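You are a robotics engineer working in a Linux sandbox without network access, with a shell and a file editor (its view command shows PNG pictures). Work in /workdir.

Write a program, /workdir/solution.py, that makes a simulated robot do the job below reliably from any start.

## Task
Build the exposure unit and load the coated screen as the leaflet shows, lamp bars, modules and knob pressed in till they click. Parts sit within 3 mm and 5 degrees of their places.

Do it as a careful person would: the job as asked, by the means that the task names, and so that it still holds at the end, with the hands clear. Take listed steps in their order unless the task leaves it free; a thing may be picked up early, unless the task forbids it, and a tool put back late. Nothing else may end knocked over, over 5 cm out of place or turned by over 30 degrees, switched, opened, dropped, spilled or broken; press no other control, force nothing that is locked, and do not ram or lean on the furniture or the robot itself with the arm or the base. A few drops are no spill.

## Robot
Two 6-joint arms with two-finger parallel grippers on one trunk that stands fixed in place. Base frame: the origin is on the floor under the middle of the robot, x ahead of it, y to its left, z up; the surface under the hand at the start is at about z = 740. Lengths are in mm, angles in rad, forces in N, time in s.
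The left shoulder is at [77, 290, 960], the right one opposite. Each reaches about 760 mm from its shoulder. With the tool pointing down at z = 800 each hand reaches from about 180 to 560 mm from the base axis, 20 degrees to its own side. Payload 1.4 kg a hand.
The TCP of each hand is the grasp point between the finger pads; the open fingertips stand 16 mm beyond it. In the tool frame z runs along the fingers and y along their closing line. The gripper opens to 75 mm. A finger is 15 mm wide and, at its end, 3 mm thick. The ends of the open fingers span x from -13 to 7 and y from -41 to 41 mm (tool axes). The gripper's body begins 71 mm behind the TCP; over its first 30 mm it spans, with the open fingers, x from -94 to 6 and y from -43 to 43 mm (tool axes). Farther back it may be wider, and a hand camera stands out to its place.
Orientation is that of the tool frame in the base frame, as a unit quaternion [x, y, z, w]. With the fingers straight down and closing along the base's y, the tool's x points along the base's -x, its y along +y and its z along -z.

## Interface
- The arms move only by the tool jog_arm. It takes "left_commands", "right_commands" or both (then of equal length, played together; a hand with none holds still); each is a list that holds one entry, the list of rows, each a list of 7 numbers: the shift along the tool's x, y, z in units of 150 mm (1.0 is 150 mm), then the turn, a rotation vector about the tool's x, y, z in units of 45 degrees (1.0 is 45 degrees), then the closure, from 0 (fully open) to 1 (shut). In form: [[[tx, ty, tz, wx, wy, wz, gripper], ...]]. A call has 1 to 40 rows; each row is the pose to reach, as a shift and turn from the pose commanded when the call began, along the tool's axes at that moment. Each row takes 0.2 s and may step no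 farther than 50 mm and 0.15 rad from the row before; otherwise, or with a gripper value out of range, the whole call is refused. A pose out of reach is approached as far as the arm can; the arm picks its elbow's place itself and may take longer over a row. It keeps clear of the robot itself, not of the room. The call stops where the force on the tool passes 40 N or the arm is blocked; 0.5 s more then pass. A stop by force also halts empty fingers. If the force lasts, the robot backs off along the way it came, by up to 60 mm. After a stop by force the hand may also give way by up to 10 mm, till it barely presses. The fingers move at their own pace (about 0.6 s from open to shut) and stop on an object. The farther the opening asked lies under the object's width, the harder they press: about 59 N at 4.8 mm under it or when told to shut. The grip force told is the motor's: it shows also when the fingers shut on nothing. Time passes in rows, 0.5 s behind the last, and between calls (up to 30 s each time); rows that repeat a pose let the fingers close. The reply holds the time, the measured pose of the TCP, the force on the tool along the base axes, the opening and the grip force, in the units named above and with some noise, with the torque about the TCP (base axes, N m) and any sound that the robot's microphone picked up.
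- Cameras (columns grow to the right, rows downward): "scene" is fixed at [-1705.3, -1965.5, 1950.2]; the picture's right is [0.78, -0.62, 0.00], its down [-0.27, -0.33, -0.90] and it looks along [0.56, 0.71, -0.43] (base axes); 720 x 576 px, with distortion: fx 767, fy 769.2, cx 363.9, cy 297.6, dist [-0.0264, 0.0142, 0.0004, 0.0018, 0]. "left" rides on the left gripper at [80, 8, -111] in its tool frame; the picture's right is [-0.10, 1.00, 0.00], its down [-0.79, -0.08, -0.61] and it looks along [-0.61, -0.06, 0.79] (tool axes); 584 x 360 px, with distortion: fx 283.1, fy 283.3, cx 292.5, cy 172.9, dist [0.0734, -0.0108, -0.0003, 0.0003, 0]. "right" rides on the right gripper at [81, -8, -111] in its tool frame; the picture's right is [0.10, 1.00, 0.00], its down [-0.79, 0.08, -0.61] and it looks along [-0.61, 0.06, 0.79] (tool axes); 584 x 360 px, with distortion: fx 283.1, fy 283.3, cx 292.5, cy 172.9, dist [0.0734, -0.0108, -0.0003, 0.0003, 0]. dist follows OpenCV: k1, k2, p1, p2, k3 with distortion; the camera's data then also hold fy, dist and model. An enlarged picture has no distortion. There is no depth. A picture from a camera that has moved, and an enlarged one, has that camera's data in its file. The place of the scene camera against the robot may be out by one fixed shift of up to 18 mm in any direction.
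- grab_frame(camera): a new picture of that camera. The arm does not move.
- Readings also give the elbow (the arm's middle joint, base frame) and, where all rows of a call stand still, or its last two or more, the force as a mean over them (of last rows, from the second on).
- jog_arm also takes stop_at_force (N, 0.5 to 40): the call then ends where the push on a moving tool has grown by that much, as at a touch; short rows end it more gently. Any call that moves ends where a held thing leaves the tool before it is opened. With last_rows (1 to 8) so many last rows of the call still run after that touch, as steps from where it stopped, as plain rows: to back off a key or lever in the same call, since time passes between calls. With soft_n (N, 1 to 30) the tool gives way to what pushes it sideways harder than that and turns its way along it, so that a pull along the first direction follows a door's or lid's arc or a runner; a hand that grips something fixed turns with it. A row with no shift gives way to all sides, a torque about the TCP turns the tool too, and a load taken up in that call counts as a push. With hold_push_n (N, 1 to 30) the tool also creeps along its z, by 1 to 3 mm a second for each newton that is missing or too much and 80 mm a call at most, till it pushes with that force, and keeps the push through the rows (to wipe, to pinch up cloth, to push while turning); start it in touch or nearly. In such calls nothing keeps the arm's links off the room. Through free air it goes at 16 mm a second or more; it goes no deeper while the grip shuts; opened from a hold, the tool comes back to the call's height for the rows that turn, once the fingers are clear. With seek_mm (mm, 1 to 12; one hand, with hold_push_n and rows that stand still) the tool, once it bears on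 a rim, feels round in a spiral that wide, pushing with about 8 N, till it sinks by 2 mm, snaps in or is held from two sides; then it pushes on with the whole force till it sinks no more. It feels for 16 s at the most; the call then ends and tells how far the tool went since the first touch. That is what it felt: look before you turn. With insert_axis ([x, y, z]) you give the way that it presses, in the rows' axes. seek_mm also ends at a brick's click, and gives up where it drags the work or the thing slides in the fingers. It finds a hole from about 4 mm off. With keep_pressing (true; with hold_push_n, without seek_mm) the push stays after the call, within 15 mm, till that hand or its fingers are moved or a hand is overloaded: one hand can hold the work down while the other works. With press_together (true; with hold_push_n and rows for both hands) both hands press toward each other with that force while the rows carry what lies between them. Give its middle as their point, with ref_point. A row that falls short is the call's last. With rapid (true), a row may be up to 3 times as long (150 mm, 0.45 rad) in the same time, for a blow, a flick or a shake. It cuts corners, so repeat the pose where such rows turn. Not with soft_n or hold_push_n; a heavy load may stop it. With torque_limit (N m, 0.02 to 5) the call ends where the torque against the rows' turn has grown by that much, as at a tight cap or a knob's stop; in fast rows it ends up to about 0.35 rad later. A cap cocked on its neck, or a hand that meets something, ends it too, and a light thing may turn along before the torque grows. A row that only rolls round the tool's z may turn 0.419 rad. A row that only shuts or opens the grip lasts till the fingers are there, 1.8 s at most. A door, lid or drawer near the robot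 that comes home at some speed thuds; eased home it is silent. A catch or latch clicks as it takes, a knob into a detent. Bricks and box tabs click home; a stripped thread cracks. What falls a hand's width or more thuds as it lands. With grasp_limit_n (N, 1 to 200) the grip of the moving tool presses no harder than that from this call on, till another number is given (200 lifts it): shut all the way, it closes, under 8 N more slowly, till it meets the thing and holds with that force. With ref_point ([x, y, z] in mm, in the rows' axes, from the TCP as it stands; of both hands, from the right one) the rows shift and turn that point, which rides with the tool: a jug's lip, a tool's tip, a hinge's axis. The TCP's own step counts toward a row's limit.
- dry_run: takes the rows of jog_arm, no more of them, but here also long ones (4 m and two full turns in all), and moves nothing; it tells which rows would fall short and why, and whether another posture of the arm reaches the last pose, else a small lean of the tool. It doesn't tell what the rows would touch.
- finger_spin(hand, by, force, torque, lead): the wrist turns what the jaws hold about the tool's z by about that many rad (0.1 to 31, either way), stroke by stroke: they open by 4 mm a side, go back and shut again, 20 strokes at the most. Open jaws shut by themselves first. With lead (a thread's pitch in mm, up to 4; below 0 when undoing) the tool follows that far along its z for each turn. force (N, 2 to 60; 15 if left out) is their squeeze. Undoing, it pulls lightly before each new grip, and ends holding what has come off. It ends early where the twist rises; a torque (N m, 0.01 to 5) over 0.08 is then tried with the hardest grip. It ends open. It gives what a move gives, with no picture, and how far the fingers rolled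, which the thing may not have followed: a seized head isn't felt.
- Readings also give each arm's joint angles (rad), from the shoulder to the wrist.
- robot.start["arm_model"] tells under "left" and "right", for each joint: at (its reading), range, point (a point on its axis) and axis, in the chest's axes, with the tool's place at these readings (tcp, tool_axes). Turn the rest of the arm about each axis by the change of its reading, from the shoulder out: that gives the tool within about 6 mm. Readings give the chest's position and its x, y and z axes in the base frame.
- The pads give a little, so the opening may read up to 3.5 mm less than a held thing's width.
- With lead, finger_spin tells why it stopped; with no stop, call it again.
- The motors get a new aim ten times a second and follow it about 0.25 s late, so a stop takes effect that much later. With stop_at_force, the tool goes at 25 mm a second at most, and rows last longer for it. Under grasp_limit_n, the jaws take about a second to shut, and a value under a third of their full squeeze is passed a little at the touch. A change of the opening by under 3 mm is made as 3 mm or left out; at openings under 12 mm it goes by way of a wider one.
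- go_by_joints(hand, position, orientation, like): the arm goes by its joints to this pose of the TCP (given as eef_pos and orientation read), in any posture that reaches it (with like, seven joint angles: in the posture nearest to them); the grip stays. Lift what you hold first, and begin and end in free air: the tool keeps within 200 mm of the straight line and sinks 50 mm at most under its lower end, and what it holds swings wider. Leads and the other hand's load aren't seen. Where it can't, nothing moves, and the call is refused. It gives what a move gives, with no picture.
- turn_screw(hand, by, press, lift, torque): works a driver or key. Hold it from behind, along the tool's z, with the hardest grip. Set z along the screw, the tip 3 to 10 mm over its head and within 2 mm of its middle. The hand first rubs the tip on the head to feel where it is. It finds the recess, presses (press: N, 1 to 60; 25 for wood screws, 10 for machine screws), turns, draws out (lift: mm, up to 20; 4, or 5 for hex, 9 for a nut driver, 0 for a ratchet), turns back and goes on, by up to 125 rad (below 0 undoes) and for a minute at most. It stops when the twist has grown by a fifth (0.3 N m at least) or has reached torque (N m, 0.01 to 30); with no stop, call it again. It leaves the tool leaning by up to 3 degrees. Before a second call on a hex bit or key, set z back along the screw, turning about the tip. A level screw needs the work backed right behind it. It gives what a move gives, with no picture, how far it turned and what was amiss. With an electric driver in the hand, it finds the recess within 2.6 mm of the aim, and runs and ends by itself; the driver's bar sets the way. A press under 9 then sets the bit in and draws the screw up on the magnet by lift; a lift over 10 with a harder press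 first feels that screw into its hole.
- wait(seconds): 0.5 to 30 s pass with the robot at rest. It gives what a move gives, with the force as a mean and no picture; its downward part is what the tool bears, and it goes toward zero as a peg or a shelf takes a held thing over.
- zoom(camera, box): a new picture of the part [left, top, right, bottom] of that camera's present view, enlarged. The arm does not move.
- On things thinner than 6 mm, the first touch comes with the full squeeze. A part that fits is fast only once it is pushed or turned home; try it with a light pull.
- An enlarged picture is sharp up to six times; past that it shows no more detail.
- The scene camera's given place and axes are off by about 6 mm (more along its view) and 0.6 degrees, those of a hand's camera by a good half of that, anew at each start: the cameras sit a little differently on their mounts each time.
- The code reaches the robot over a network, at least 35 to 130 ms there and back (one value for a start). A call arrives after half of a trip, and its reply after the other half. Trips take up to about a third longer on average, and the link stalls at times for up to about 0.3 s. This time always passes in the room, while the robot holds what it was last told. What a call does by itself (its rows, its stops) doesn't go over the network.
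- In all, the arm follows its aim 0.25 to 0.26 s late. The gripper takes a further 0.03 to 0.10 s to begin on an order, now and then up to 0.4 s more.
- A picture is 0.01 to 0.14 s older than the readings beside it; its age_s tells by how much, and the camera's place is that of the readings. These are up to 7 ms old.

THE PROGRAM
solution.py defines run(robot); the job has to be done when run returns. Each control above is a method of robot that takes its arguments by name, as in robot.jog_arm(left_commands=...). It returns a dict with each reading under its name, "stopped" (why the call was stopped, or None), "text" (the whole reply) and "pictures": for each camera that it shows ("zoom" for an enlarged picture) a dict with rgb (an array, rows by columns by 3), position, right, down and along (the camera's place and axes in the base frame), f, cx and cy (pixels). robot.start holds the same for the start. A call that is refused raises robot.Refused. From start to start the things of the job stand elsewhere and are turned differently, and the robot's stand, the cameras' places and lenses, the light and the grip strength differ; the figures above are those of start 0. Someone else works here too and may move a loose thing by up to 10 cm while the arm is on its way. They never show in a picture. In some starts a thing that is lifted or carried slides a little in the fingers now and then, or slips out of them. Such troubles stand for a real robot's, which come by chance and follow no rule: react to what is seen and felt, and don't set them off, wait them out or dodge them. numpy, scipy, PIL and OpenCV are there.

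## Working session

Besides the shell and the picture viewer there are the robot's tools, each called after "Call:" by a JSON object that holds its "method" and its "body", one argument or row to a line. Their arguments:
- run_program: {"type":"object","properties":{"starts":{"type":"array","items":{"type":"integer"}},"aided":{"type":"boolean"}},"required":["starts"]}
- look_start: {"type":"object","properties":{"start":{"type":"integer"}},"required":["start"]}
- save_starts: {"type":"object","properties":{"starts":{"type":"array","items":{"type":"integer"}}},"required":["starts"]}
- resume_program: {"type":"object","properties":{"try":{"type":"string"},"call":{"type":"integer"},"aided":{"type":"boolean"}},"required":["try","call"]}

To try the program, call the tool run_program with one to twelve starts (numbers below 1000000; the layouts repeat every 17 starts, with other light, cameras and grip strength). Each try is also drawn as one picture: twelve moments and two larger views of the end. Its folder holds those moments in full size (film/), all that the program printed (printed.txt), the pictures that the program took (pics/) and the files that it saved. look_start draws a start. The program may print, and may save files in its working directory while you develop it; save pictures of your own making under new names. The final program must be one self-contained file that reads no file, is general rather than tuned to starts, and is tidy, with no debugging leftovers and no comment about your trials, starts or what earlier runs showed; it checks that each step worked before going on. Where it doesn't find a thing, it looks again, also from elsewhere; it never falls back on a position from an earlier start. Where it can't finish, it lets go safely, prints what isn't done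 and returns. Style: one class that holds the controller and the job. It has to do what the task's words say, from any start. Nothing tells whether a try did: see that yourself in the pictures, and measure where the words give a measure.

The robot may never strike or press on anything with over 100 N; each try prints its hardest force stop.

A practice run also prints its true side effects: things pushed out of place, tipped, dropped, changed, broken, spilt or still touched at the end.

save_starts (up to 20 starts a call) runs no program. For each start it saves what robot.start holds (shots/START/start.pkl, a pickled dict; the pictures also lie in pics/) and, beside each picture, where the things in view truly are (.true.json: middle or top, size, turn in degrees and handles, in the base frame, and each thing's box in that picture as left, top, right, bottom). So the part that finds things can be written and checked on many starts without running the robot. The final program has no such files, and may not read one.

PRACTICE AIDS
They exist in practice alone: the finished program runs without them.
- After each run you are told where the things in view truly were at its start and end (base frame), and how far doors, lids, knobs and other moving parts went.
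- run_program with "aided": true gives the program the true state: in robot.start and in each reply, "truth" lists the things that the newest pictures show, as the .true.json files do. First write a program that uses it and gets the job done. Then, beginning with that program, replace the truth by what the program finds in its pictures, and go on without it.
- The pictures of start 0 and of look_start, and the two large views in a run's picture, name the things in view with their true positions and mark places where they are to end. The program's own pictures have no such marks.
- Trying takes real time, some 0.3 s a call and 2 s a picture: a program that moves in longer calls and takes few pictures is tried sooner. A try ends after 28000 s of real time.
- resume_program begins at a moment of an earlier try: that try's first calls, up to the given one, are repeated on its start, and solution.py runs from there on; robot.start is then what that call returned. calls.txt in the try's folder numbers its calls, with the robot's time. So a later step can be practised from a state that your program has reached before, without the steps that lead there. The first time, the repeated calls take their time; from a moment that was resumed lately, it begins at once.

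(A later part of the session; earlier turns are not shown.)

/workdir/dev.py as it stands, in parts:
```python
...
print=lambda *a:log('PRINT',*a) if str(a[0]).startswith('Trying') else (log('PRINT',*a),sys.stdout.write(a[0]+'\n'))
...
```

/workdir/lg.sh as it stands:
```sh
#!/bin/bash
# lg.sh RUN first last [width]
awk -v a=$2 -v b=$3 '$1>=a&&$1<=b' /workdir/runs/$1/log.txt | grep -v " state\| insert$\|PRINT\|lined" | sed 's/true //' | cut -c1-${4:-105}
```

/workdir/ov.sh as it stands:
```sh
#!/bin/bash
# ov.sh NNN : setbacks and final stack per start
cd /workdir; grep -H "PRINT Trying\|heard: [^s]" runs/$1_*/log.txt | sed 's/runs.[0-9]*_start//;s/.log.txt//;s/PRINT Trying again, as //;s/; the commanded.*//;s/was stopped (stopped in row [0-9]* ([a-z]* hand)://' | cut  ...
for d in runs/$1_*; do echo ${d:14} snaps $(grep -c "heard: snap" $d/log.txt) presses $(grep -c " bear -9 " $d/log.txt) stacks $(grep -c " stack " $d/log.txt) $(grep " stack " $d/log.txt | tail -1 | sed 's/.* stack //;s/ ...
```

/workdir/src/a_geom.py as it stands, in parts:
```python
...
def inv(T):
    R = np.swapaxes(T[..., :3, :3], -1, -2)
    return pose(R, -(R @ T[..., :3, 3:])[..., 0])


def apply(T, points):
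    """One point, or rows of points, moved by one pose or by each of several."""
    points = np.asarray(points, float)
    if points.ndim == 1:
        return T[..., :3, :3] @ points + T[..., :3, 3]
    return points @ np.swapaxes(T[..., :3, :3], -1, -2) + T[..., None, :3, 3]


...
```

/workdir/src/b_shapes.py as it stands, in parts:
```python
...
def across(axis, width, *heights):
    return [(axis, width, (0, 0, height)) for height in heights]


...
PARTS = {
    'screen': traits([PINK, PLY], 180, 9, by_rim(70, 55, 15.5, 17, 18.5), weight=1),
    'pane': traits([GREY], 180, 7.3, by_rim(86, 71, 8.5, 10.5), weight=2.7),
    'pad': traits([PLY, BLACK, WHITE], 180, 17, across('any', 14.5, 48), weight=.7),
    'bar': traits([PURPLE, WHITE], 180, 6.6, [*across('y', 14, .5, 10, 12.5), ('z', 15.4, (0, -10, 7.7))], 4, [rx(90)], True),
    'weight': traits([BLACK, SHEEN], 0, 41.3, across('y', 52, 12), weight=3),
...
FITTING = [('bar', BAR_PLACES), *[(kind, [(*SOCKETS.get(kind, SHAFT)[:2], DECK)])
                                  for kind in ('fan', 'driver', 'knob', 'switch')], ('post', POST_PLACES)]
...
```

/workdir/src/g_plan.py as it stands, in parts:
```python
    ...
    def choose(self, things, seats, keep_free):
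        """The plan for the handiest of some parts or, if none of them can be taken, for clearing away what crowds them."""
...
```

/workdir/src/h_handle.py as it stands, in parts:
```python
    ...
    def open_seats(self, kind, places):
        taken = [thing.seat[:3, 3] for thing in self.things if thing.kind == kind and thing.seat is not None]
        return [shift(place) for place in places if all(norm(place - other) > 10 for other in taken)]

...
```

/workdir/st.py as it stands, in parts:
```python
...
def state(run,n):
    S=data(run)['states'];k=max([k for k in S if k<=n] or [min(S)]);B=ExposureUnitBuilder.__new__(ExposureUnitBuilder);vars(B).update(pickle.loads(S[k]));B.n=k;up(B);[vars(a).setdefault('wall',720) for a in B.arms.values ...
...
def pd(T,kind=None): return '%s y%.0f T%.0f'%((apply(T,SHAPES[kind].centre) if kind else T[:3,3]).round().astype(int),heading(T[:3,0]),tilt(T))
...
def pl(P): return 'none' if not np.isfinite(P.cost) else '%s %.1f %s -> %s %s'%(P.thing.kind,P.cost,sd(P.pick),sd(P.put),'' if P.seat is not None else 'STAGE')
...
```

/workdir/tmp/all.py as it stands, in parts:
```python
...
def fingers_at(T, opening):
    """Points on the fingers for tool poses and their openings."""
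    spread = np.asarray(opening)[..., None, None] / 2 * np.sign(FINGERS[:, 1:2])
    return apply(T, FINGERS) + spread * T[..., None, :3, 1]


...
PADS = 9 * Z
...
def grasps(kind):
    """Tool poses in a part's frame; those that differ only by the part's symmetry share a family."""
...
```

Call:
{"method": "run_program", "body": {
  "starts": [200,201,202,203,204,205,206,207,208,209,211,216],
  "aided": true
}}

```text
start 200: the program ran to its end; ended at 1627 s after 965 calls; force stops 0; side effects: none; picture: runs/043_start200/film.png
truly, at the start (base frame, mm): exposure unit case middle [425.0, 42.0, 759.0], turned 20.0 degrees; corner post middle [345.0, 178.0, 748.0], turned -4.0 degrees; corner post middle [593.0, 216.0, 780.0], turned -119.0 degrees; corner post middle [493.0, 210.0, 780.0], turned -88.0 degrees; corner post middle [393.0, 322.0, 780.0], turned -15.0 degrees; framed glass pane middle [584.0, 410.0, 755.0], turned -141.0 degrees; coated screen middle [352.0, 463.0, 758.0], turned 179.0 degrees; pressure pad middle [626.0, -263.0, 779.0], turned 175.0 degrees; ring weight middle [610.0, -378.0, 758.0], turned 168.0 degrees; lamp bar middle [528.0, -236.0, 757.0], turned -83.0 degrees; lamp bar middle [437.0, -201.0, 757.0], turned -96.0 degrees; lamp bar middle [393.0, -196.0, 757.0], turned -96.0 degrees; lamp bar middle [414.0, -320.0, 757.0], turned -178.0 degrees; lamp driver middle [306.0, -316.0, 764.0], turned -115.0 degrees; cooling fan middle [403.0, -373.0, 758.0], turned 167.0 degrees; switch module middle [339.0, -401.0, 752.0], turned -16.0 degrees
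truly, at the end (base frame, mm): exposure unit case middle [425.0, 42.0, 759.0], turned 20.0 degrees; corner post middle [493.0, -9.0, 783.0], turned -12.0 degrees; corner post middle [444.0, 124.0, 783.0], turned -121.0 degrees; corner post middle [282.0, 65.0, 783.0], turned 72.0 degrees; framed glass pane middle [389.0, 29.0, 813.0], turned -160.0 degrees; coated screen middle [389.0, 28.0, 819.0], turned -159.0 degrees; pressure pad middle [389.0, 27.0, 843.0], turned -160.0 degrees; ring weight middle [388.0, 28.0, 845.0], turned -1.0 degrees; lamp bar middle [407.0, -23.0, 760.0], turned 20.0 degrees; lamp bar middle [382.0, 45.0, 760.0], turned -160.0 degrees; lamp bar middle [369.0, 78.0, 760.0], turned -159.0 degrees; lamp bar middle [394.0, 11.0, 760.0], turned -159.0 degrees; lamp driver middle [496.0, 140.0, 781.0], turned 20.0 degrees; cooling fan middle [515.0, 87.0, 775.0], turned -160.0 degrees; switch module middle [524.0, 12.0, 778.0], turned -70.0 degrees; timer knob middle [561.0, 26.0, 776.0], turned 85.0 degrees
The unit is built and the screen is loaded.

start 201: the program ran to its end; ended at 2098 s after 1224 calls; force stops 0; side effects: none; picture: runs/043_start201/film.png
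truly, at the start (base frame, mm): exposure unit case middle [500.0, 0.0, 759.0], turned -90.0 degrees; corner post middle [588.0, 147.0, 770.0], turned -169.0 degrees; corner post middle [690.0, 251.0, 771.0], turned 101.0 degrees; corner post middle [356.0, 274.0, 780.0], turned -17.0 degrees; corner post middle [475.0, 147.0, 771.0], turned 147.0 degrees; framed glass pane middle [635.0, 374.0, 755.0], turned 10.0 degrees; coated screen middle [397.0, 406.0, 758.0], turned 6.0 degrees; pressure pad middle [620.0, -240.0, 780.0], turned -90.0 degrees; ring weight middle [620.0, -370.0, 760.0], turned -90.0 degrees; lamp bar middle [359.0, -225.0, 757.0], turned -85.0 degrees; lamp bar middle [490.0, -203.0, 757.0], turned -148.0 degrees; lamp bar middle [521.0, -418.0, 757.0], turned -177.0 degrees; lamp bar middle [403.0, -240.0, 757.0], turned -90.0 degrees; lamp driver middle [537.0, -354.0, 764.0], turned 133.0 degrees; cooling fan middle [689.0, -377.0, 755.0], turned -115.0 degrees; switch module middle [422.0, -351.0, 760.0], turned 145.0 degrees
truly, at the end (base frame, mm): exposure unit case middle [471.0, 9.0, 759.0], turned -90.0 degrees; corner post middle [401.0, -37.0, 783.0], turned -128.0 degrees; corner post middle [542.0, 135.0, 783.0], turned 160.0 degrees; corner post middle [400.0, 135.0, 783.0], turned 137.0 degrees; framed glass pane middle [472.0, 48.0, 813.0], turned -90.0 degrees; coated screen middle [471.0, 49.0, 819.0], turned -90.0 degrees; pressure pad middle [471.0, 49.0, 843.0], turned 90.0 degrees; ring weight middle [471.0, 48.0, 845.0], turned -47.0 degrees; lamp bar middle [417.0, 49.0, 760.0], turned -90.0 degrees; lamp driver middle [540.0, -91.0, 781.0], turned 90.0 degrees; cooling fan middle [484.0, -91.0, 775.0], turned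 90.0 degrees; red peg middle [370.0, -500.0, 748.0], turned -20.0 degrees; red peg middle [370.0, -578.0, 748.0], turned 10.0 degrees; red peg middle [370.0, -656.0, 748.0], turned -8.0 degrees; parts board middle [500.0, 295.0, 750.0], turned -90.0 degrees; parts board middle [500.0, -295.0, 744.0], turned -90.0 degrees
The unit is built and the screen is loaded.

start 202: the program ran to its end; ended at 1579 s after 997 calls; force stops 0; side effects: none; picture: runs/043_start202/film.png
truly, at the start (base frame, mm): exposure unit case middle [488.0, 47.0, 759.0], turned 90.0 degrees; corner post middle [319.0, 213.0, 771.0], turned 151.0 degrees; corner post middle [525.0, 238.0, 780.0], turned -114.0 degrees; corner post middle [491.0, 288.0, 780.0], turned -56.0 degrees; corner post middle [425.0, 294.0, 780.0], turned -31.0 degrees; framed glass pane middle [582.0, 428.0, 755.0], turned 132.0 degrees; coated screen middle [353.0, 408.0, 758.0], turned -94.0 degrees; pressure pad middle [567.0, -191.0, 780.0], turned -87.0 degrees; ring weight middle [637.0, -306.0, 758.0], turned -31.0 degrees; lamp bar middle [482.0, -195.0, 757.0], turned -87.0 degrees; lamp bar middle [420.0, -220.0, 757.0], turned 54.0 degrees; lamp bar middle [301.0, -139.0, 757.0], turned 110.0 degrees; lamp bar middle [350.0, -201.0, 757.0], turned -87.0 degrees; lamp driver middle [508.0, -297.0, 764.0], turned 22.0 degrees; cooling fan middle [388.0, -308.0, 758.0], turned -168.0 degrees; switch module middle [293.0, -321.0, 760.0], turned -96.0 degrees
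truly, at the end (base frame, mm): exposure unit case middle [464.0, 45.0, 759.0], turned 90.0 degrees; corner post middle [393.0, 91.0, 783.0], turned -178.0 degrees; corner post middle [393.0, -81.0, 783.0], turned -12.0 degrees; corner post middle [534.0, 91.0, 783.0], turned -103.0 degrees; corner post middle [535.0, -81.0, 783.0], turned 122.0 degrees; framed glass pane middle [464.0, 5.0, 813.0], turned 90.0 degrees; coated screen middle [464.0, 4.0, 819.0], turned 91.0 degrees; pressure pad middle [465.0, 4.0, 843.0], turned 90.0 degrees; ring weight middle [464.0, 5.0, 845.0], turned 72.0 degrees; lamp bar middle [410.0, 5.0, 760.0], turned 91.0 degrees; lamp bar middle [518.0, 5.0, 760.0], turned 90.0 degrees; lamp bar middle [446.0, 5.0, 760.0], turned -90.0 degrees; lamp bar middle [482.0, 5.0, 760.0], turned -90.0 degrees; lamp driver middle [395.0, 144.0, 781.0], turned 90.0 degrees; cooling fan middle [451.0, 145.0, 775.0], turned -90.0 degrees; switch module middle [525.0, 127.0, 778.0], turned -90.0 degrees
The unit is built and the screen is loaded.

start 203: the program ran to its end; ended at 894 s after 458 calls; force stops 0; side effects: none; picture: runs/043_start203/film.png
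truly, at the start (base frame, mm): exposure unit case middle [542.0, 5.0, 759.0], turned -86.0 degrees; corner post middle [500.0, 268.0, 780.0], turned 70.0 degrees; corner post middle [419.0, 209.0, 780.0], turned -71.0 degrees; corner post middle [488.0, 229.0, 780.0], turned -56.0 degrees; corner post middle [542.0, 285.0, 780.0], turned 87.0 degrees; framed glass pane middle [615.0, 401.0, 755.0], turned -11.0 degrees; coated screen middle [398.0, 394.0, 758.0], turned 166.0 degrees; pressure pad middle [605.0, -235.0, 780.0], turned -89.0 degrees; ring weight middle [449.0, -384.0, 760.0], turned -53.0 degrees; lamp bar middle [520.0, -237.0, 757.0], turned -89.0 degrees; lamp bar middle [476.0, -238.0, 757.0], turned -89.0 degrees; lamp bar middle [432.0, -238.0, 757.0], turned -89.0 degrees; lamp bar middle [333.0, -210.0, 757.0], turned -130.0 degrees; lamp driver middle [561.0, -345.0, 764.0], turned 44.0 degrees; cooling fan middle [684.0, -422.0, 753.0], turned -49.0 degrees; switch module middle [579.0, -439.0, 752.0], turned 169.0 degrees
truly, at the end (base frame, mm): exposure unit case middle [398.0, 8.0, 759.0], turned -86.0 degrees; corner post middle [500.0, 268.0, 780.0], turned 70.0 degrees; corner post middle [419.0, 209.0, 780.0], turned -71.0 degrees; corner post middle [488.0, 229.0, 780.0], turned -56.0 degrees; corner post middle [542.0, 285.0, 780.0], turned 87.0 degrees; framed glass pane middle [615.0, 401.0, 755.0], turned -11.0 degrees; coated screen middle [398.0, 394.0, 758.0], turned 166.0 degrees; pressure pad middle [605.0, -235.0, 780.0], turned -89.0 degrees; ring weight middle [449.0, -384.0, 760.0], turned -53.0 degrees; lamp bar middle [377.0, 47.0, 760.0], turned -86.0 degrees; lamp bar middle [342.0, 44.0, 760.0], turned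 -86.0 degrees; lamp bar middle [449.0, 52.0, 760.0], turned -86.0 degrees; lamp bar middle [413.0, 49.0, 760.0], turned -86.0 degrees; lamp driver middle [561.0, -345.0, 764.0], turned 44.0 degrees; cooling fan middle [709.0, -411.0, 749.0], turned -44.0 degrees; switch module middle [579.0, -439.0, 752.0], turned 169.0 degrees
Giving up.
Not in place: 1 x fan, 1 x driver, 1 x knob, 1 x switch, 4 x post, 1 x pane, 1 x screen, 1 x pad, 1 x weight

start 204: the program ran to its end; ended at 1658 s after 1004 calls; force stops 0; side effects: none; picture: runs/043_start204/film.png
truly, at the start (base frame, mm): exposure unit case middle [464.0, 43.0, 759.0], turned -92.0 degrees; corner post middle [509.0, 194.0, 767.0], turned 175.0 degrees; corner post middle [381.0, 253.0, 780.0], turned -90.0 degrees; corner post middle [298.0, 181.0, 748.0], turned -171.0 degrees; corner post middle [290.0, 234.0, 780.0], turned -90.0 degrees; framed glass pane middle [592.0, 409.0, 755.0], turned -39.0 degrees; coated screen middle [349.0, 394.0, 758.0], turned -135.0 degrees; pressure pad middle [570.0, -190.0, 780.0], turned -90.0 degrees; ring weight middle [418.0, -314.0, 760.0], turned -16.0 degrees; lamp bar middle [485.0, -190.0, 757.0], turned -90.0 degrees; lamp bar middle [441.0, -190.0, 757.0], turned -90.0 degrees; lamp bar middle [397.0, -190.0, 757.0], turned -90.0 degrees; lamp bar middle [302.0, -247.0, 757.0], turned 179.0 degrees; lamp driver middle [637.0, -384.0, 758.0], turned -149.0 degrees; cooling fan middle [266.0, -359.0, 756.0], turned -161.0 degrees; switch module middle [520.0, -347.0, 760.0], turned -56.0 degrees
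truly, at the end (base frame, mm): exposure unit case middle [436.0, 49.0, 759.0], turned -91.0 degrees; corner post middle [367.0, 176.0, 783.0], turned 145.0 degrees; corner post middle [509.0, 174.0, 783.0], turned 165.0 degrees; corner post middle [506.0, 1.0, 783.0], turned -89.0 degrees; corner post middle [365.0, 4.0, 783.0], turned -68.0 degrees; framed glass pane middle [438.0, 88.0, 813.0], turned -91.0 degrees; coated screen middle [438.0, 89.0, 819.0], turned 89.0 degrees; pressure pad middle [436.0, 89.0, 843.0], turned 89.0 degrees; ring weight middle [436.0, 90.0, 845.0], turned -13.0 degrees; lamp bar middle [491.0, 88.0, 760.0], turned -91.0 degrees; lamp bar middle [383.0, 90.0, 760.0], turned -91.0 degrees; lamp bar middle [419.0, 89.0, 760.0], turned -91.0 degrees; lamp bar middle [455.0, 89.0, 760.0], turned -91.0 degrees; lamp driver middle [502.0, -52.0, 781.0], turned -91.0 degrees; cooling fan middle [446.0, -51.0, 775.0], turned -91.0 degrees; switch module middle [373.0, -32.0, 778.0], turned -91.0 degrees
The unit is built and the screen is loaded.

start 205: the program ran to its end; ended at 2115 s after 1265 calls; force stops 0; side effects: none; picture: runs/043_start205/film.png
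truly, at the start (base frame, mm): exposure unit case middle [533.0, 40.0, 759.0], turned -92.0 degrees; corner post middle [368.0, 211.0, 771.0], turned -28.0 degrees; corner post middle [290.0, 237.0, 780.0], turned -17.0 degrees; corner post middle [482.0, 241.0, 780.0], turned 17.0 degrees; corner post middle [415.0, 195.0, 748.0], turned 6.0 degrees; framed glass pane middle [552.0, 382.0, 755.0], turned 7.0 degrees; coated screen middle [363.0, 396.0, 758.0], turned -84.0 degrees; pressure pad middle [570.0, -190.0, 780.0], turned -90.0 degrees; ring weight middle [624.0, -380.0, 757.0], turned -143.0 degrees; lamp bar middle [485.0, -190.0, 757.0], turned -90.0 degrees; lamp bar middle [319.0, -135.0, 757.0], turned -32.0 degrees; lamp bar middle [369.0, -311.0, 757.0], turned 180.0 degrees; lamp bar middle [422.0, -398.0, 747.0], turned -10.0 degrees; lamp driver middle [498.0, -306.0, 764.0], turned 47.0 degrees; cooling fan middle [343.0, -261.0, 758.0], turned -174.0 degrees; switch module middle [445.0, -191.0, 760.0], turned -173.0 degrees
truly, at the end (base frame, mm): exposure unit case middle [507.0, 37.0, 759.0], turned -91.0 degrees; corner post middle [581.0, 161.0, 783.0], turned -104.0 degrees; corner post middle [439.0, 164.0, 783.0], turned -57.0 degrees; corner post middle [435.0, -7.0, 783.0], turned 4.0 degrees; corner post middle [577.0, -10.0, 783.0], turned 28.0 degrees; framed glass pane middle [509.0, 76.0, 813.0], turned -91.0 degrees; coated screen middle [507.0, 77.0, 819.0], turned 89.0 degrees; pressure pad middle [508.0, 78.0, 843.0], turned 89.0 degrees; ring weight middle [509.0, 77.0, 845.0], turned -113.0 degrees; lamp bar middle [454.0, 78.0, 760.0], turned -91.0 degrees; lamp bar middle [526.0, 76.0, 760.0], turned 89.0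 degrees; lamp bar middle [490.0, 77.0, 760.0], turned -91.0 degrees; lamp driver middle [573.0, -65.0, 781.0], turned 89.0 degrees; cooling fan middle [517.0, -63.0, 775.0], turned 179.0 degrees; switch module middle [443.0, -44.0, 778.0], turned 89.0 degrees; timer knob middle [443.0, -84.0, 776.0], turned 65.0 degrees
The unit is built and the screen is loaded.

start 206: the program ran to its end; ended at 2002 s after 1247 calls; force stops 0; side effects: none; picture: runs/043_start206/film.png
truly, at the start (base frame, mm): exposure unit case middle [490.0, 104.0, 759.0], turned -89.0 degrees; corner post middle [311.0, 461.0, 771.0], turned 98.0 degrees; corner post middle [453.0, 388.0, 780.0], turned -59.0 degrees; corner post middle [343.0, 234.0, 748.0], turned 0.0 degrees; corner post middle [499.0, 310.0, 780.0], turned -92.0 degrees; framed glass pane middle [626.0, 487.0, 755.0], turned 155.0 degrees; coated screen middle [419.0, 506.0, 758.0], turned 90.0 degrees; pressure pad middle [610.0, -150.0, 780.0], turned -84.0 degrees; ring weight middle [687.0, -323.0, 758.0], turned -16.0 degrees; lamp bar middle [526.0, -159.0, 757.0], turned -84.0 degrees; lamp bar middle [482.0, -163.0, 757.0], turned -84.0 degrees; lamp bar middle [335.0, -79.0, 754.0], turned -60.0 degrees; lamp bar middle [356.0, -218.0, 757.0], turned -8.0 degrees; lamp driver middle [554.0, -324.0, 764.0], turned -25.0 degrees; cooling fan middle [474.0, -294.0, 758.0], turned -84.0 degrees; switch module middle [376.0, -327.0, 760.0], turned -176.0 degrees
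truly, at the end (base frame, mm): exposure unit case middle [465.0, 103.0, 759.0], turned -91.0 degrees; corner post middle [394.0, 58.0, 783.0], turned 47.0 degrees; corner post middle [397.0, 230.0, 783.0], turned 110.0 degrees; corner post middle [536.0, 56.0, 783.0], turned -169.0 degrees; framed glass pane middle [465.0, 144.0, 813.0], turned 89.0 degrees; coated screen middle [465.0, 143.0, 819.0], turned -91.0 degrees; pressure pad middle [466.0, 144.0, 843.0], turned -91.0 degrees; ring weight middle [466.0, 145.0, 845.0], turned -151.0 degrees; lamp bar middle [484.0, 142.0, 760.0], turned -91.0 degrees; lamp bar middle [520.0, 142.0, 760.0], turned 89.0 degrees; lamp bar middle [412.0, 143.0, 760.0], turned -91.0 degrees; lamp bar middle [448.0, 143.0, 760.0], turned 89.0 degrees; lamp driver middle [532.0, 2.0, 781.0], turned 89.0 degrees; cooling fan middle [476.0, 2.0, 775.0], turned 179.0 degrees; switch module middle [402.0, 22.0, 778.0], turned -91.0 degrees; timer knob middle [401.0, -18.0, 776.0], turned 116.0 degrees
The unit is built and the screen is loaded.

start 207: the program ran to its end; ended at 1664 s after 1104 calls; force stops 0; side effects: none; picture: runs/043_start207/film.png
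truly, at the start (base frame, mm): exposure unit case middle [482.0, 48.0, 759.0], turned -94.0 degrees; corner post middle [387.0, 280.0, 780.0], turned 60.0 degrees; corner post middle [436.0, 266.0, 780.0], turned -89.0 degrees; corner post middle [314.0, 384.0, 771.0], turned -28.0 degrees; corner post middle [316.0, 233.0, 771.0], turned 72.0 degrees; framed glass pane middle [587.0, 412.0, 755.0], turned -79.0 degrees; coated screen middle [408.0, 393.0, 758.0], turned -89.0 degrees; pressure pad middle [623.0, -194.0, 780.0], turned -89.0 degrees; ring weight middle [658.0, -320.0, 760.0], turned -12.0 degrees; lamp bar middle [538.0, -196.0, 757.0], turned -89.0 degrees; lamp bar middle [338.0, -146.0, 757.0], turned 103.0 degrees; lamp bar middle [450.0, -198.0, 757.0], turned -89.0 degrees; lamp bar middle [406.0, -198.0, 757.0], turned -89.0 degrees; lamp driver middle [337.0, -379.0, 764.0], turned -176.0 degrees; cooling fan middle [481.0, -293.0, 758.0], turned -179.0 degrees; switch module middle [554.0, -330.0, 760.0], turned -94.0 degrees
truly, at the end (base frame, mm): exposure unit case middle [455.0, 54.0, 759.0], turned -94.0 degrees; corner post middle [534.0, 175.0, 783.0], turned -50.0 degrees; corner post middle [392.0, 184.0, 783.0], turned -60.0 degrees; corner post middle [381.0, 13.0, 783.0], turned -15.0 degrees; corner post middle [522.0, 3.0, 783.0], turned 38.0 degrees; framed glass pane middle [458.0, 94.0, 813.0], turned -93.0 degrees; coated screen middle [457.0, 96.0, 819.0], turned 87.0 degrees; pressure pad middle [457.0, 95.0, 843.0], turned -93.0 degrees; ring weight middle [457.0, 96.0, 845.0], turned 41.0 degrees; lamp bar middle [439.0, 95.0, 760.0], turned -94.0 degrees; lamp bar middle [475.0, 92.0, 760.0], turned -94.0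 degrees; lamp bar middle [404.0, 97.0, 760.0], turned 86.0 degrees; lamp bar middle [511.0, 90.0, 760.0], turned -94.0 degrees; lamp driver middle [516.0, -51.0, 781.0], turned -94.0 degrees; cooling fan middle [460.0, -47.0, 775.0], turned -3.0 degrees; switch module middle [387.0, -24.0, 778.0], turned -3.0 degrees
The unit is built and the screen is loaded.

start 208: the program ran to its end; ended at 1313 s after 823 calls; force stops 0; side effects: none; picture: runs/043_start208/film.png
truly, at the start (base frame, mm): exposure unit case middle [450.0, 50.0, 759.0], turned -90.0 degrees; corner post middle [486.0, 290.0, 780.0], turned -39.0 degrees; corner post middle [302.0, 214.0, 771.0], turned 21.0 degrees; corner post middle [558.0, 318.0, 780.0], turned 60.0 degrees; corner post middle [393.0, 247.0, 780.0], turned -155.0 degrees; framed glass pane middle [570.0, 450.0, 755.0], turned 83.0 degrees; coated screen middle [333.0, 453.0, 758.0], turned 101.0 degrees; pressure pad middle [577.0, -174.0, 780.0], turned 83.0 degrees; ring weight middle [533.0, -330.0, 760.0], turned 11.0 degrees; lamp bar middle [479.0, -192.0, 757.0], turned -90.0 degrees; lamp bar middle [435.0, -192.0, 757.0], turned -90.0 degrees; lamp bar middle [391.0, -193.0, 757.0], turned -90.0 degrees; lamp bar middle [310.0, -154.0, 757.0], turned -180.0 degrees; lamp driver middle [311.0, -382.0, 762.0], turned -49.0 degrees; cooling fan middle [430.0, -385.0, 755.0], turned 68.0 degrees; switch module middle [368.0, -286.0, 760.0], turned 35.0 degrees
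truly, at the end (base frame, mm): exposure unit case middle [422.0, 56.0, 759.0], turned -89.0 degrees; corner post middle [349.0, 181.0, 783.0], turned -10.0 degrees; corner post middle [494.0, 11.0, 783.0], turned 12.0 degrees; corner post middle [352.0, 9.0, 783.0], turned 71.0 degrees; corner post middle [491.0, 183.0, 783.0], turned -122.0 degrees; framed glass pane middle [423.0, 97.0, 813.0], turned 91.0 degrees; coated screen middle [422.0, 97.0, 819.0], turned -89.0 degrees; pressure pad middle [422.0, 96.0, 843.0], turned 91.0 degrees; ring weight middle [423.0, 96.0, 845.0], turned 39.0 degrees; lamp bar middle [440.0, 96.0, 760.0], turned -89.0 degrees; lamp bar middle [404.0, 96.0, 760.0], turned -89.0 degrees; lamp bar middle [476.0, 97.0, 760.0], turned -89.0 degrees; lamp bar middle [368.0, 95.0, 760.0], turned -89.0 degrees; lamp driver middle [492.0, -43.0, 781.0], turned 91.0 degrees; cooling fan middle [436.0, -44.0, 775.0], turned -179.0 degrees; switch module middle [361.0, -27.0, 778.0], turned 91.0 degrees
The unit is built and the screen is loaded.

start 209: the program ran to its end; ended at 1873 s after 1190 calls; force stops 1, the hardest at 40 N; side effects: none; picture: runs/043_start209/film.png
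truly, at the start (base frame, mm): exposure unit case middle [530.0, 210.0, 759.0], turned -89.0 degrees; corner post middle [546.0, 413.0, 780.0], turned -19.0 degrees; corner post middle [670.0, 360.0, 771.0], turned 53.0 degrees; corner post middle [385.0, 362.0, 771.0], turned -106.0 degrees; corner post middle [454.0, 469.0, 780.0], turned 171.0 degrees; framed glass pane middle [650.0, 562.0, 755.0], turned -172.0 degrees; coated screen middle [377.0, 588.0, 758.0], turned -109.0 degrees; pressure pad middle [617.0, -39.0, 780.0], turned -92.0 degrees; ring weight middle [644.0, -224.0, 759.0], turned 135.0 degrees; lamp bar middle [297.0, -177.0, 747.0], turned -88.0 degrees; lamp bar middle [513.0, -14.0, 757.0], turned 62.0 degrees; lamp bar middle [444.0, -31.0, 757.0], turned -92.0 degrees; lamp bar middle [340.0, -10.0, 757.0], turned -144.0 degrees; lamp driver middle [674.0, -151.0, 763.0], turned 8.0 degrees; cooling fan middle [407.0, -218.0, 756.0], turned -78.0 degrees; switch module middle [560.0, -160.0, 760.0], turned -21.0 degrees
truly, at the end (base frame, mm): exposure unit case middle [506.0, 213.0, 759.0], turned -90.0 degrees; corner post middle [576.0, 340.0, 783.0], turned 58.0 degrees; corner post middle [576.0, 168.0, 783.0], turned -19.0 degrees; corner post middle [435.0, 167.0, 783.0], turned -101.0 degrees; corner post middle [434.0, 339.0, 783.0], turned 143.0 degrees; framed glass pane middle [505.0, 254.0, 813.0], turned -90.0 degrees; coated screen middle [504.0, 254.0, 819.0], turned 91.0 degrees; pressure pad middle [506.0, 253.0, 843.0], turned 92.0 degrees; ring weight middle [506.0, 254.0, 845.0], turned -8.0 degrees; lamp bar middle [523.0, 254.0, 760.0], turned -90.0 degrees; lamp bar middle [487.0, 253.0, 760.0], turned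 -90.0 degrees; lamp bar middle [451.0, 253.0, 760.0], turned 90.0 degrees; lamp driver middle [574.0, 114.0, 781.0], turned 91.0 degrees; cooling fan middle [518.0, 114.0, 775.0], turned 90.0 degrees; switch module middle [444.0, 131.0, 778.0], turned 91.0 degrees; timer knob middle [444.0, 91.0, 776.0], turned -118.0 degrees
The unit is built and the screen is loaded.

start 211: the program ran to its end; ended at 2113 s after 1379 calls; force stops 0; side effects: none; picture: runs/043_start211/film.png
truly, at the start (base frame, mm): exposure unit case middle [512.0, 195.0, 759.0], turned -89.0 degrees; corner post middle [441.0, 435.0, 780.0], turned -135.0 degrees; corner post middle [413.0, 383.0, 771.0], turned -3.0 degrees; corner post middle [315.0, 558.0, 771.0], turned 59.0 degrees; corner post middle [350.0, 387.0, 771.0], turned 136.0 degrees; framed glass pane middle [615.0, 583.0, 755.0], turned 81.0 degrees; coated screen middle [412.0, 574.0, 758.0], turned -91.0 degrees; pressure pad middle [615.0, -58.0, 780.0], turned -74.0 degrees; ring weight middle [691.0, -196.0, 757.0], turned 65.0 degrees; lamp bar middle [535.0, -40.0, 757.0], turned -90.0 degrees; lamp bar middle [491.0, -40.0, 757.0], turned -90.0 degrees; lamp bar middle [447.0, -40.0, 757.0], turned -90.0 degrees; lamp bar middle [354.0, 25.0, 757.0], turned 118.0 degrees; lamp driver middle [543.0, -191.0, 764.0], turned 28.0 degrees; cooling fan middle [368.0, -81.0, 758.0], turned 44.0 degrees; switch module middle [328.0, -182.0, 760.0], turned 133.0 degrees
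truly, at the end (base frame, mm): exposure unit case middle [491.0, 194.0, 759.0], turned -88.0 degrees; corner post middle [416.0, 318.0, 783.0], turned -11.0 degrees; corner post middle [563.0, 150.0, 783.0], turned 148.0 degrees; corner post middle [421.0, 147.0, 783.0], turned 33.0 degrees; corner post middle [558.0, 322.0, 783.0], turned 146.0 degrees; framed glass pane middle [488.0, 235.0, 813.0], turned 92.0 degrees; coated screen middle [487.0, 235.0, 819.0], turned 92.0 degrees; pressure pad middle [488.0, 235.0, 843.0], turned 92.0 degrees; ring weight middle [489.0, 235.0, 845.0], turned 145.0 degrees; lamp bar middle [543.0, 236.0, 760.0], turned 92.0 degrees; lamp bar middle [507.0, 235.0, 760.0], turned 92.0 degrees; lamp bar middle [435.0, 233.0, 760.0], turned -88.0 degrees; lamp bar middle [471.0, 234.0, 760.0], turned -88.0 degrees; lamp driver middle [561.0, 96.0, 781.0], turned -88.0 degrees; cooling fan middle [505.0, 95.0, 775.0], turned -88.0 degrees; switch module middle [431.0, 111.0, 778.0], turned -178.0 degrees
The unit is built and the screen is loaded.

start 216: the program ran to its end; ended at 1579 s after 959 calls; force stops 0; side effects: none; picture: runs/043_start216/film.png
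truly, at the start (base frame, mm): exposure unit case middle [356.0, -1.0, 759.0], turned -100.0 degrees; corner post middle [266.0, 345.0, 771.0], turned -157.0 degrees; corner post middle [421.0, 192.0, 780.0], turned 3.0 degrees; corner post middle [262.0, 278.0, 771.0], turned -123.0 degrees; corner post middle [326.0, 208.0, 780.0], turned -120.0 degrees; framed glass pane middle [548.0, 351.0, 755.0], turned 62.0 degrees; coated screen middle [355.0, 330.0, 758.0], turned -90.0 degrees; pressure pad middle [570.0, -240.0, 780.0], turned -90.0 degrees; ring weight middle [571.0, -409.0, 760.0], turned -159.0 degrees; lamp bar middle [314.0, -287.0, 757.0], turned -92.0 degrees; lamp bar middle [441.0, -240.0, 757.0], turned -90.0 degrees; lamp bar middle [397.0, -240.0, 757.0], turned -90.0 degrees; lamp bar middle [353.0, -240.0, 757.0], turned -90.0 degrees; lamp driver middle [417.0, -434.0, 761.0], turned -44.0 degrees; cooling fan middle [390.0, -354.0, 758.0], turned 90.0 degrees; switch module middle [286.0, -388.0, 760.0], turned 5.0 degrees
truly, at the end (base frame, mm): exposure unit case middle [356.0, -1.0, 759.0], turned -100.0 degrees; corner post middle [418.0, -59.0, 783.0], turned 175.0 degrees; corner post middle [308.0, 136.0, 783.0], turned 55.0 degrees; corner post middle [278.0, -34.0, 783.0], turned -26.0 degrees; framed glass pane middle [362.0, 38.0, 813.0], turned -100.0 degrees; coated screen middle [362.0, 37.0, 819.0], turned -100.0 degrees; pressure pad middle [363.0, 38.0, 843.0], turned 79.0 degrees; ring weight middle [362.0, 38.0, 845.0], turned -93.0 degrees; lamp bar middle [310.0, 48.0, 760.0], turned -100.0 degrees; lamp bar middle [381.0, 35.0, 760.0], turned -100.0 degrees; lamp bar middle [345.0, 41.0, 760.0], turned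 80.0 degrees; lamp driver middle [406.0, -111.0, 781.0], turned 80.0 degrees; cooling fan middle [350.0, -102.0, 775.0], turned 171.0 degrees; switch module middle [281.0, -71.0, 778.0], turned -10.0 degrees; timer knob middle [274.0, -111.0, 776.0], turned -157.0 degrees; red peg middle [320.0, -500.0, 748.0], turned -20.0 degrees
The unit is built and the screen is loaded.
```

```bash
cd /workdir; ./ov.sh 043 | cut -c1-130; n=$(grep -m1 "plan fan" runs/043_start203/log.txt | cut -d' ' -f1); ./lg.sh 043_start203 $n $((n+75)) 170
```

```text
201:346 there is no way to take the post.
201:355 there is no way to take the post.
201:365 there is no way to take the post.
202:727 the left arm  the held thing left the tool
203:360 the right arm  the held thing left the tool
203:374 there is no way to take the fan.
203:384 there is no way to take the fan.
203:394 there is no way to take the fan.
203:405 there is no way to take the fan.
203:415 there is no way to take the fan.
203:426 there is no way to take the fan.
203:437 there is no way to take the fan.
203:447 there is no way to take the fan.
203:457 there is no way to take the fan.
204:701 the post is no longer where it was.
205:405 the left arm was stopped (out of reach).
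206:354 the case is no longer where it was.
206:961 the screen does not sit in its place.
206:1053 the left arm  the held thing left the tool
207:881 the screen does not go in.
208:550 the post is no longer where it was.
209:750 the left arm  the force on the tool passed its limit at 40 N (the readings are from after the stop)
209:918 the screen does not sit in its place.
209:1053 the right arm  the held thing left the tool
211:232 the bar is no longer where it was.
211:1064 the screen does not sit in its place.
211:1323 the left arm  the held thing left the tool
216:354 the bar is no longer where it was.
200 snaps 8 presses 8 stacks 3 [1.1 0.4] [1.4 -0.8] [0.3 -0.2] [1 -1.8] [-0.6 0.4 0] [0.4 -0.5] 0.98
201 snaps 8 presses 9 stacks 4 [-0.6 -0.8] [0 0.] [-0.3 -0.6] [0 0.] [0.5 -0.7 0] [1 0.] 0.97
202 snaps 8 presses 9 stacks 4 [-0.5 -0.6] [-1 -0.] [-0.5 -1] [-1 -1.] [-0.1 -0.1 0] [0 -0.] 0.98
203 snaps 4 presses 4 stacks 0
204 snaps 8 presses 10 stacks 3 [-0.2 1] [-0 1.3] [-0.4 -0.9] [0 -0.7] [-0.8 -1 0] [-1 -0.7] 0.99
205 snaps 8 presses 9 stacks 3 [0 -0.7] [0 -0.7] [-1 0.1] [-1 0.3] [-0.1 0.3 0] [-0 1.3] 1.00
206 snaps 8 presses 8 stacks 5 [-0.3 0.4] [0 -0.7] [-0.3 0.7] [-1 0.3] [-1.2 0.9 0] [-2 0.3] 0.98
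207 snaps 8 presses 9 stacks 3 [-0.4 0] [-2 -0.9] [0.5 0.6] [-1 -0.9] [-0.4 0.3 0] [-2 -0.9] 0.82
208 snaps 8 presses 9 stacks 3 [-0.2 0.8] [-1 0.7] [0.1 1.1] [0 0.7] [0.6 0.9 0] [0 1.7] 0.97
209 snaps 8 presses 9 stacks 5 [-0.8 -0.1] [-1 -2.] [0.6 1.2] [0 0.] [-0.3 1.1 0] [-1 0.] 0.97
211 snaps 8 presses 12 stacks 6 [-0.8 -1.5] [-1.1 -2.6] [-0.9 -0.2] [-1.1 -1.6] [-0.8 0.5 0] [-1 -0.6] 0.98
216 snaps 8 presses 9 stacks 4 [1.5 -0.6] [1.5 -0.7] [0.5 0.6] [0.4 0.1] [0.1 -0.3 0] [0.6 -0.9] 0.96
352 plan fan 15.6 r@[684 -419 769] tilt38 ask13 m18 -> r@[380 -222 771] tilt45 ask0 m16 STAGE
356 refit fan 0.84 n118 [-2.6 3.7 0.9 0.3 -0.3 2.7]
356 correct [-3 2.5 -0.4 0.3 -0.2 2.5]
360 >> ['stopped in row 3 (right hand): the held thing left the tool; the commanded pose is now the measured one']
360 SETBACK in set_opening the right arm was stopped (stopped in row 3 (right hand): the held thing left the tool; the commanded pose is now the measured one)
361 bear 0 [685.52 -417.44 776.12] F [2 -1 0]
367 case [401 8.3 740] y-85.8 T0.0 [398 8 759] y-86 T0
367 find_again
374 inspect fan 0.97 [714.9 -408.2 749.3] y45.9 T0.1 [709 -411 749] y-44 T0
374 SETBACK in choose there is no way to take the fan
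377 case [399.7 8.1 740] y-86.0 T0.0 [398 8 759] y-86 T0
377 find_again
384 inspect fan 0.96 [715.1 -408.4 749.3] y45.9 T0.1 [709 -411 749] y-44 T0
384 SETBACK in choose there is no way to take the fan
387 case [400.1 7.6 740] y-86.0 T0.0 [398 8 759] y-86 T0
387 find_again
394 inspect fan 0.99 [714.4 -407.4 749.3] y45.9 T0.1 [709 -411 749] y-44 T0
394 SETBACK in choose there is no way to take the fan
398 case [399.9 8.9 740] y-85.9 T0.0 [398 8 759] y-86 T0
398 find_again
405 inspect fan 0.97 [715.2 -408.5 749.1] y46.0 T0.1 [709 -411 749] y-44 T0
405 SETBACK in choose there is no way to take the fan
408 case [401.6 9.4 740] y-86.0 T0.0 [398 8 759] y-86 T0
408 find_again
415 inspect fan 0.98 [715 -408.9 749.2] y45.9 T0.1 [709 -411 749] y-44 T0
415 SETBACK in choose there is no way to take the fan
419 case [400.1 8.7 740] y-85.9 T0.0 [398 8 759] y-86 T0
419 find_again
426 inspect fan 0.97 [715.1 -408.5 749.2] y46.1 T0.1 [709 -411 749] y-44 T0
426 SETBACK in choose there is no way to take the fan
```

```bash
cd /workdir; grep -H "plan .* [lr]@\[6[6-9].\|plan .* [lr]@\[7[0-9][0-9] " runs/0[234]*/log.txt | sed 's/runs.//;s/_start/ /;s/.log.txt//;s/ -> .*//' | awk '{split($2,a,":"); print a[1]%17, $0}' | sort -n | cut -c1-100 | tail -70; ./lg.sh 043_start201 325 400 150 | grep -v "case \[\|find_again"; python3 show.py 043_start203 356,372,374 3 0.7
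```

```text
2 024 2:911 plan weight 16.7 r@[672 -327 766] tilt36 ask3 m16
2 026 19:1022 plan weight 12.2 r@[672 -328 769] tilt36 ask4 m16
2 027 36:951 plan weight 12.5 r@[672 -327 766] tilt36 ask4 m16
2 042 155:923 plan weight 12.2 r@[672 -327 767] tilt36 ask4 m16
2 043 206:1108 plan weight 20.1 r@[670 -329 766] tilt36 ask5 m16
5 025 22:773 plan driver 22.1 r@[666 -145 772] tilt41 ask3 m16
5 026 39:724 plan driver 22.3 r@[665 -145 773] tilt41 ask3 m16
5 027 39:665 plan driver 22.4 r@[666 -145 772] tilt41 ask3 m16
5 027 39:798 plan driver 23.6 r@[664 -154 773] tilt39 ask2 m16
5 030 56:716 plan driver 32.0 r@[667 -144 772] tilt41 ask3 m16
5 034 107:697 plan driver 31.4 r@[666 -147 772] tilt41 ask3 m16
5 034 107:815 plan driver 17.2 r@[670 -156 771] tilt36 ask11 m18
5 038 124:700 plan driver 32.0 r@[666 -145 772] tilt42 ask3 m16
5 038 124:796 plan driver 33.2 r@[667 -152 771] tilt42 ask2 m16
5 038 141:655 plan driver 31.9 r@[665 -146 772] tilt41 ask3 m16
5 042 158:498 plan driver 31.7 r@[666 -147 772] tilt41 ask3 m16
5 042 175:689 plan driver 32.2 r@[666 -146 772] tilt41 ask3 m16
5 043 209:464 plan driver 31.8 r@[666 -146 772] tilt41 ask3 m16
7 024 7:1010 plan weight 12.3 r@[683 -204 767] tilt39 ask1 m16
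7 026 24:1045 plan weight 12.0 r@[681 -203 765] tilt40 ask1 m16
7 027 41:992 plan weight 12.7 r@[683 -204 767] tilt39 ask2 m16
7 038 126:950 plan weight 12.4 r@[684 -204 766] tilt40 ask1 m16
7 043 211:1285 plan weight 12.1 r@[684 -203 767] tilt40 ask1 m16
8 024 8:394 plan fan 8.7 r@[662 -373 774] tilt17 ask17 m18
8 025 25:497 plan fan 8.5 r@[663 -374 775] tilt17 ask17 m18
8 025 25:517 plan fan 13.3 r@[687 -372 769] tilt44 ask4 m16
8 026 42:359 plan fan 8.8 r@[663 -373 774] tilt17 ask17 m18
8 027 42:367 plan fan 8.7 r@[664 -373 775] tilt17 ask17 m18
8 027 42:387 plan fan 11.3 r@[692 -371 766] tilt41 ask0 m16
8 030 59:322 plan fan 8.6 r@[663 -374 777] tilt17 ask17 m18
8 030 59:342 plan fan 12.3 r@[690 -370 769] tilt41 ask0 m16
8 034 110:368 plan fan 8.7 r@[664 -373 777] tilt17 ask17 m18
8 034 110:389 plan fan 12.3 r@[691 -367 772] tilt43 ask0 m16
8 038 127:340 plan fan 8.7 r@[662 -376 777] tilt17 ask17 m18
8 042 161:384 plan fan 8.6 r@[663 -373 777] tilt17 ask17 m18
8 042 161:418 plan fan 13.4 r@[694 -355 772] tilt20 ask14 m18
8 042 161:433 plan fan 14.6 r@[691 -356 769] tilt40 ask6 m18
12 024 12:381 plan knob 27.5 l@[701 108 803] tilt43 ask37 m18
12 024 12:418 plan knob 19.5 l@[704 110 804] tilt58 ask8 m16
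14 024 14:394 plan fan 18.5 r@[687 -368 771] tilt43 ask7 m18
14 024 14:587 plan post 9.3 l@[684 260 779] tilt37 ask0 m16
14 026 31:432 plan fan 18.6 r@[689 -368 771] tilt42 ask9 m18
14 026 31:628 plan post 9.2 l@[684 260 779] tilt37 ask0 m16
14 030 48:422 plan fan 17.4 r@[687 -367 772] tilt43 ask7 m18
14 030 48:660 plan post 9.3 l@[684 260 779] tilt37 ask0 m16
14 038 133:411 plan fan 19.3 r@[689 -369 772] tilt43 ask8 m18
14 038 133:658 plan post 9.5 l@[685 259 779] tilt37 ask0 m16
14 043 201:605 plan fan 15.7 r@[688 -370 772] tilt44 ask6 m18
14 043 201:818 plan post 9.5 l@[685 260 779] tilt37 ask0 m16
16 025 33:322 plan fan 15.6 r@[684 -422 769] tilt38 ask15 m18
16 026 50:529 plan fan 15.9 r@[685 -419 768] tilt38 ask13 m18
16 030 67:493 plan fan 15.6 r@[685 -420 768] tilt38 ask13 m18
16 038 135:466 plan fan 14.7 r@[685 -420 768] tilt38 ask13 m18
16 043 203:352 plan fan 15.6 r@[684 -419 769] tilt38 ask13 m18
325 refit post 0.67 n82 [-0.9 2.2 -1.5 -0.2 -0 0.9]
325 correct [-0.8 3.2 -1.9 0.1 0.1 1]
329 shut w 14.8 want 16.0 at [471.4 144.6 786.1] truth [474 147 771] y147 T50
330 grasp1 0.95 n28 [-1.1 -0.1 0.1 -0.2 0.2 -0.3]
330 picked post w 14.8 sag [-1.6 1.3 -0.7 -0 0.1 -0.1]
332 set_down
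346 inspect post 0.98 [386.3 244 780.6] y16.1 T0.2 [390 240 780] y-83 T0
346 SETBACK in choose there is no way to take the post
355 inspect post 0.97 [600.2 -25.7 748.9] y2.4 T92.2 [588 147 770] y-169 T48
355 SETBACK in choose there is no way to take the post
365 inspect post 0.97 [600.2 -26 749.4] y-2.5 T86.3 [588 147 770] y-169 T48
365 SETBACK in choose there is no way to take the post
376 inspect post 0.53 [593.9 -30.6 756.9] y-6.3 T82.9 [588 147 770] y-169 T48
391 inspect post 0.92 [585.9 155.3 771.9] y18.0 T47.9 [588 147 770] y-169 T48
391 plan post 7.7 l@[585 161 782] tilt34 ask2 m16 -> l@[437 285 768] tilt7 ask0 m16 STAGE
395 refit post 0.96 n79 [1.4 -0.1 -1.2 -0.4 -0 0.4]
395 correct [3.6 1.6 -1.2 -0.4 0.1 0.5]
399 shut w 14.8 want 16.0 at [587.9 162.3 779.8] truth [589 147 770] y-169 T48
400 grasp1 0.97 n42 [-0 -0.1 -0 0 0.1 -0]
400 picked post w 14.8 sag [-0.9 -0.8 -1.1 -0.1 0.3 -0]
```

View /workdir/m.png

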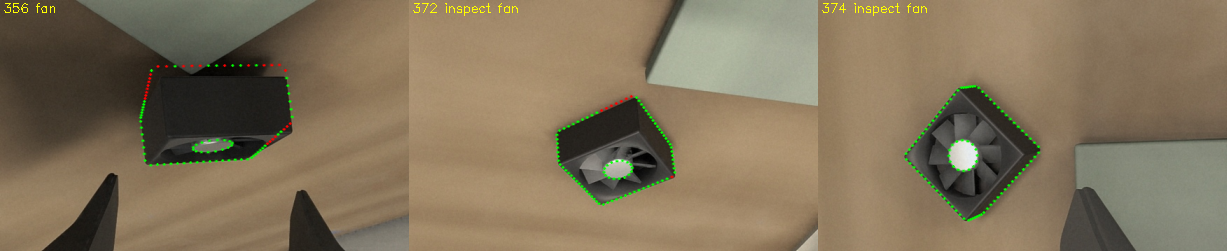

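```bash
cd /workdir; grep -n "^PADS\|^BULK\|^FINGER\|^def fingers_at" -A3 src/*.py | cut -c1-190 | head -30; grep -n "'fan'\|'driver'" src/b_shapes.py | cut -c1-220; cat > t1.py <<'P'
from st import *
import time,sys
def go():
  for run,n,kind in (('043_start203',352,'fan'),('042_start161',384,'fan'),('043_start201',605,'fan'),('038_start133',400,'fan'),('043_start209',464,'driver'),('042_start153',445,'driver')):
    B=state(run,n);B.setbacks=0
    th=[t for t in B.things if t.kind==kind]
    t=time.time()
    try:P=B.choose(th,B.open_seats(*[s for s in FITTING if s[0]==kind][0]),())
    except Setback as e: print(run,e);continue
    f=fingers_at(P.pick['tool'],P.pick['width'])
    print(run,pd(th[0].T,kind),pl(P),'pads in part',apply(inv(P.pick['grasp']),PADS).round(1),'tips z',[f[s*((f-P.pick['tool'][:3,3])@P.pick['tool'][:3,1])>0][:,2].min().round(1) for s in(1,-1)],'%.1fs'%(time.time()-t))
go()
PARTS['fan'].grips=across('y',40,9.5,12.5,15.5,18.5)+[('y',40,(9,0,z)) for z in (9.5,14)]
PARTS['driver'].grips+=across('y',30,12)+across('x',50,12)+[('y',30,(12,0,z)) for z in (13,19)]
grasps.cache_clear();print();go()
P
python3 t1.py
```

```text
src/b_shapes.py:149:FINGER_LINE = np.array([[-32, 0, -22], [-6.3, 0, 14.9], [6, 0, 15.5], [7.7, 2.1, 14], [8, 6.8, -13.4], [8.8, 17, -40]])
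src/b_shapes.py:150:FINGER_HALVES = (np.array([*FINGER_LINE[1:5], [8, 0, -13.4], [-26, 0, -13.4]]),
src/b_shapes.py-151-                 np.array([[8, 0, -13.4], [8, 6.8, -13.4], [-26, 0, -13.4], [-62, 0, -55], [9, 24, -52],
src/b_shapes.py-152-                           [10, 0, -71], [10, 27, -71], [-90, 0, -71]]))
src/b_shapes.py-153-
--
src/c_vision.py:231:FINGERS, BULK = hand_points()
src/c_vision.py-232-
src/c_vision.py-233-
src/c_vision.py:234:def fingers_at(T, opening):
src/c_vision.py-235-    """Points on the fingers for tool poses and their openings."""
src/c_vision.py-236-    spread = np.asarray(opening)[..., None, None] / 2 * np.sign(FINGERS[:, 1:2])
src/c_vision.py-237-    return apply(T, FINGERS) + spread * T[..., None, :3, 1]
--
src/c_vision.py:242:PADS = 9 * Z
src/c_vision.py-243-STRAIGHT = [(np.eye(3), 16, 0), (np.eye(3), 8, 1.5)]
src/c_vision.py-244-# How the hand may stand against a grasp: its turn, how much wider than the part it opens, and the cost.
src/c_vision.py-245-# A small part turns square as the fingers shut on it, and one let go on an edge drops onto its face.
109:SOCKETS = {'switch': (82.2, -62, 24, 24), 'fan': (100.2, 12, 40, 40), 'driver': (100.2, 68, 50, 30)}
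169:    'fan': shape(box(0, 0, 40, 40, 0, 18, 'dark', 1.1), disc((0, 0, 18), 6.45, 'light', weight=2.5)),
170:    'driver': shape(box(0, 0, 50, 30, 0, 25.2, 'plain', .6), patch((0, 0, 25.2), 49.6, 29.6, 'light'),
221:    'fan': traits([BLACK], 90, 5.5, across('y', 40, 15.5, 18.5), clicks=True),
223:    'driver': traits([GREY, CREAM], 180, 5.5, across('y', 30, 17.5) + across('x', 50, 17.5), clicks=True),
230:                                  for kind in ('fan', 'driver', 'knob', 'switch')], ('post', POST_PLACES)]
043_start203 [ 688 -420  755] y42 T10 fan 15.6 r@[ 684 -419  769] t38 ask13 m18 -> r@[ 380 -222  771] t45 ask0 m16 STAGE pads in part [ 0.   0.  15.5] tips z [np.float64(757.7), np.float64(747.9)] 0.7s
042_start161 [ 666 -372  759] y33 T0 fan 8.6 r@[ 663 -373  777] t17 ask17 m18 -> r@[413 -56 794] t7 ask0 m8  pads in part [ 0.  -0.  18.5] tips z [np.float64(756.1), np.float64(768.2)] 0.6s
043_start201 [ 693 -371  756] y66 T10 fan 15.7 r@[ 688 -370  772] t44 ask6 m18 -> r@[ 369 -379  773] t52 ask0 m16 STAGE pads in part [ 0.   0.  18.5] tips z [np.float64(758.9), np.float64(754.1)] 0.7s
038_start133 [ 693 -370  756] y65 T10 weight 6.7 r@[ 621 -368  770] t29 ask0 m16 -> r@[ 413 -277  769] t30 ask0 m16 STAGE pads in part [-0.  0. 12.] tips z [np.float64(754.2), np.float64(754.2)] 1.6s
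043_start209 [ 671 -145  763] y9 T19 driver 31.8 r@[ 666 -146  772] t41 ask3 m16 -> r@[460 110 789] t59 ask0 m8  pads in part [-0.   0.  17.5] tips z [np.float64(756.9), np.float64(755.2)] 0.5s
042_start153 [ 642 -381  760] y31 T16 driver 10.7 r@[ 641 -379  771] t21 ask6 m18 -> r@[ 340 -155  774] t37 ask0 m16 STAGE pads in part [ 0.   0.  17.5] tips z [np.float64(751.8), np.float64(757.8)] 0.5sTraceback (most recent call last):
  File "/workdir/t1.py", line 15, in <module>
    grasps.cache_clear();print();go()
    ^^^^^^^^^^^^^^^^^^
AttributeError: 'function' object has no attribute 'cache_clear'
```

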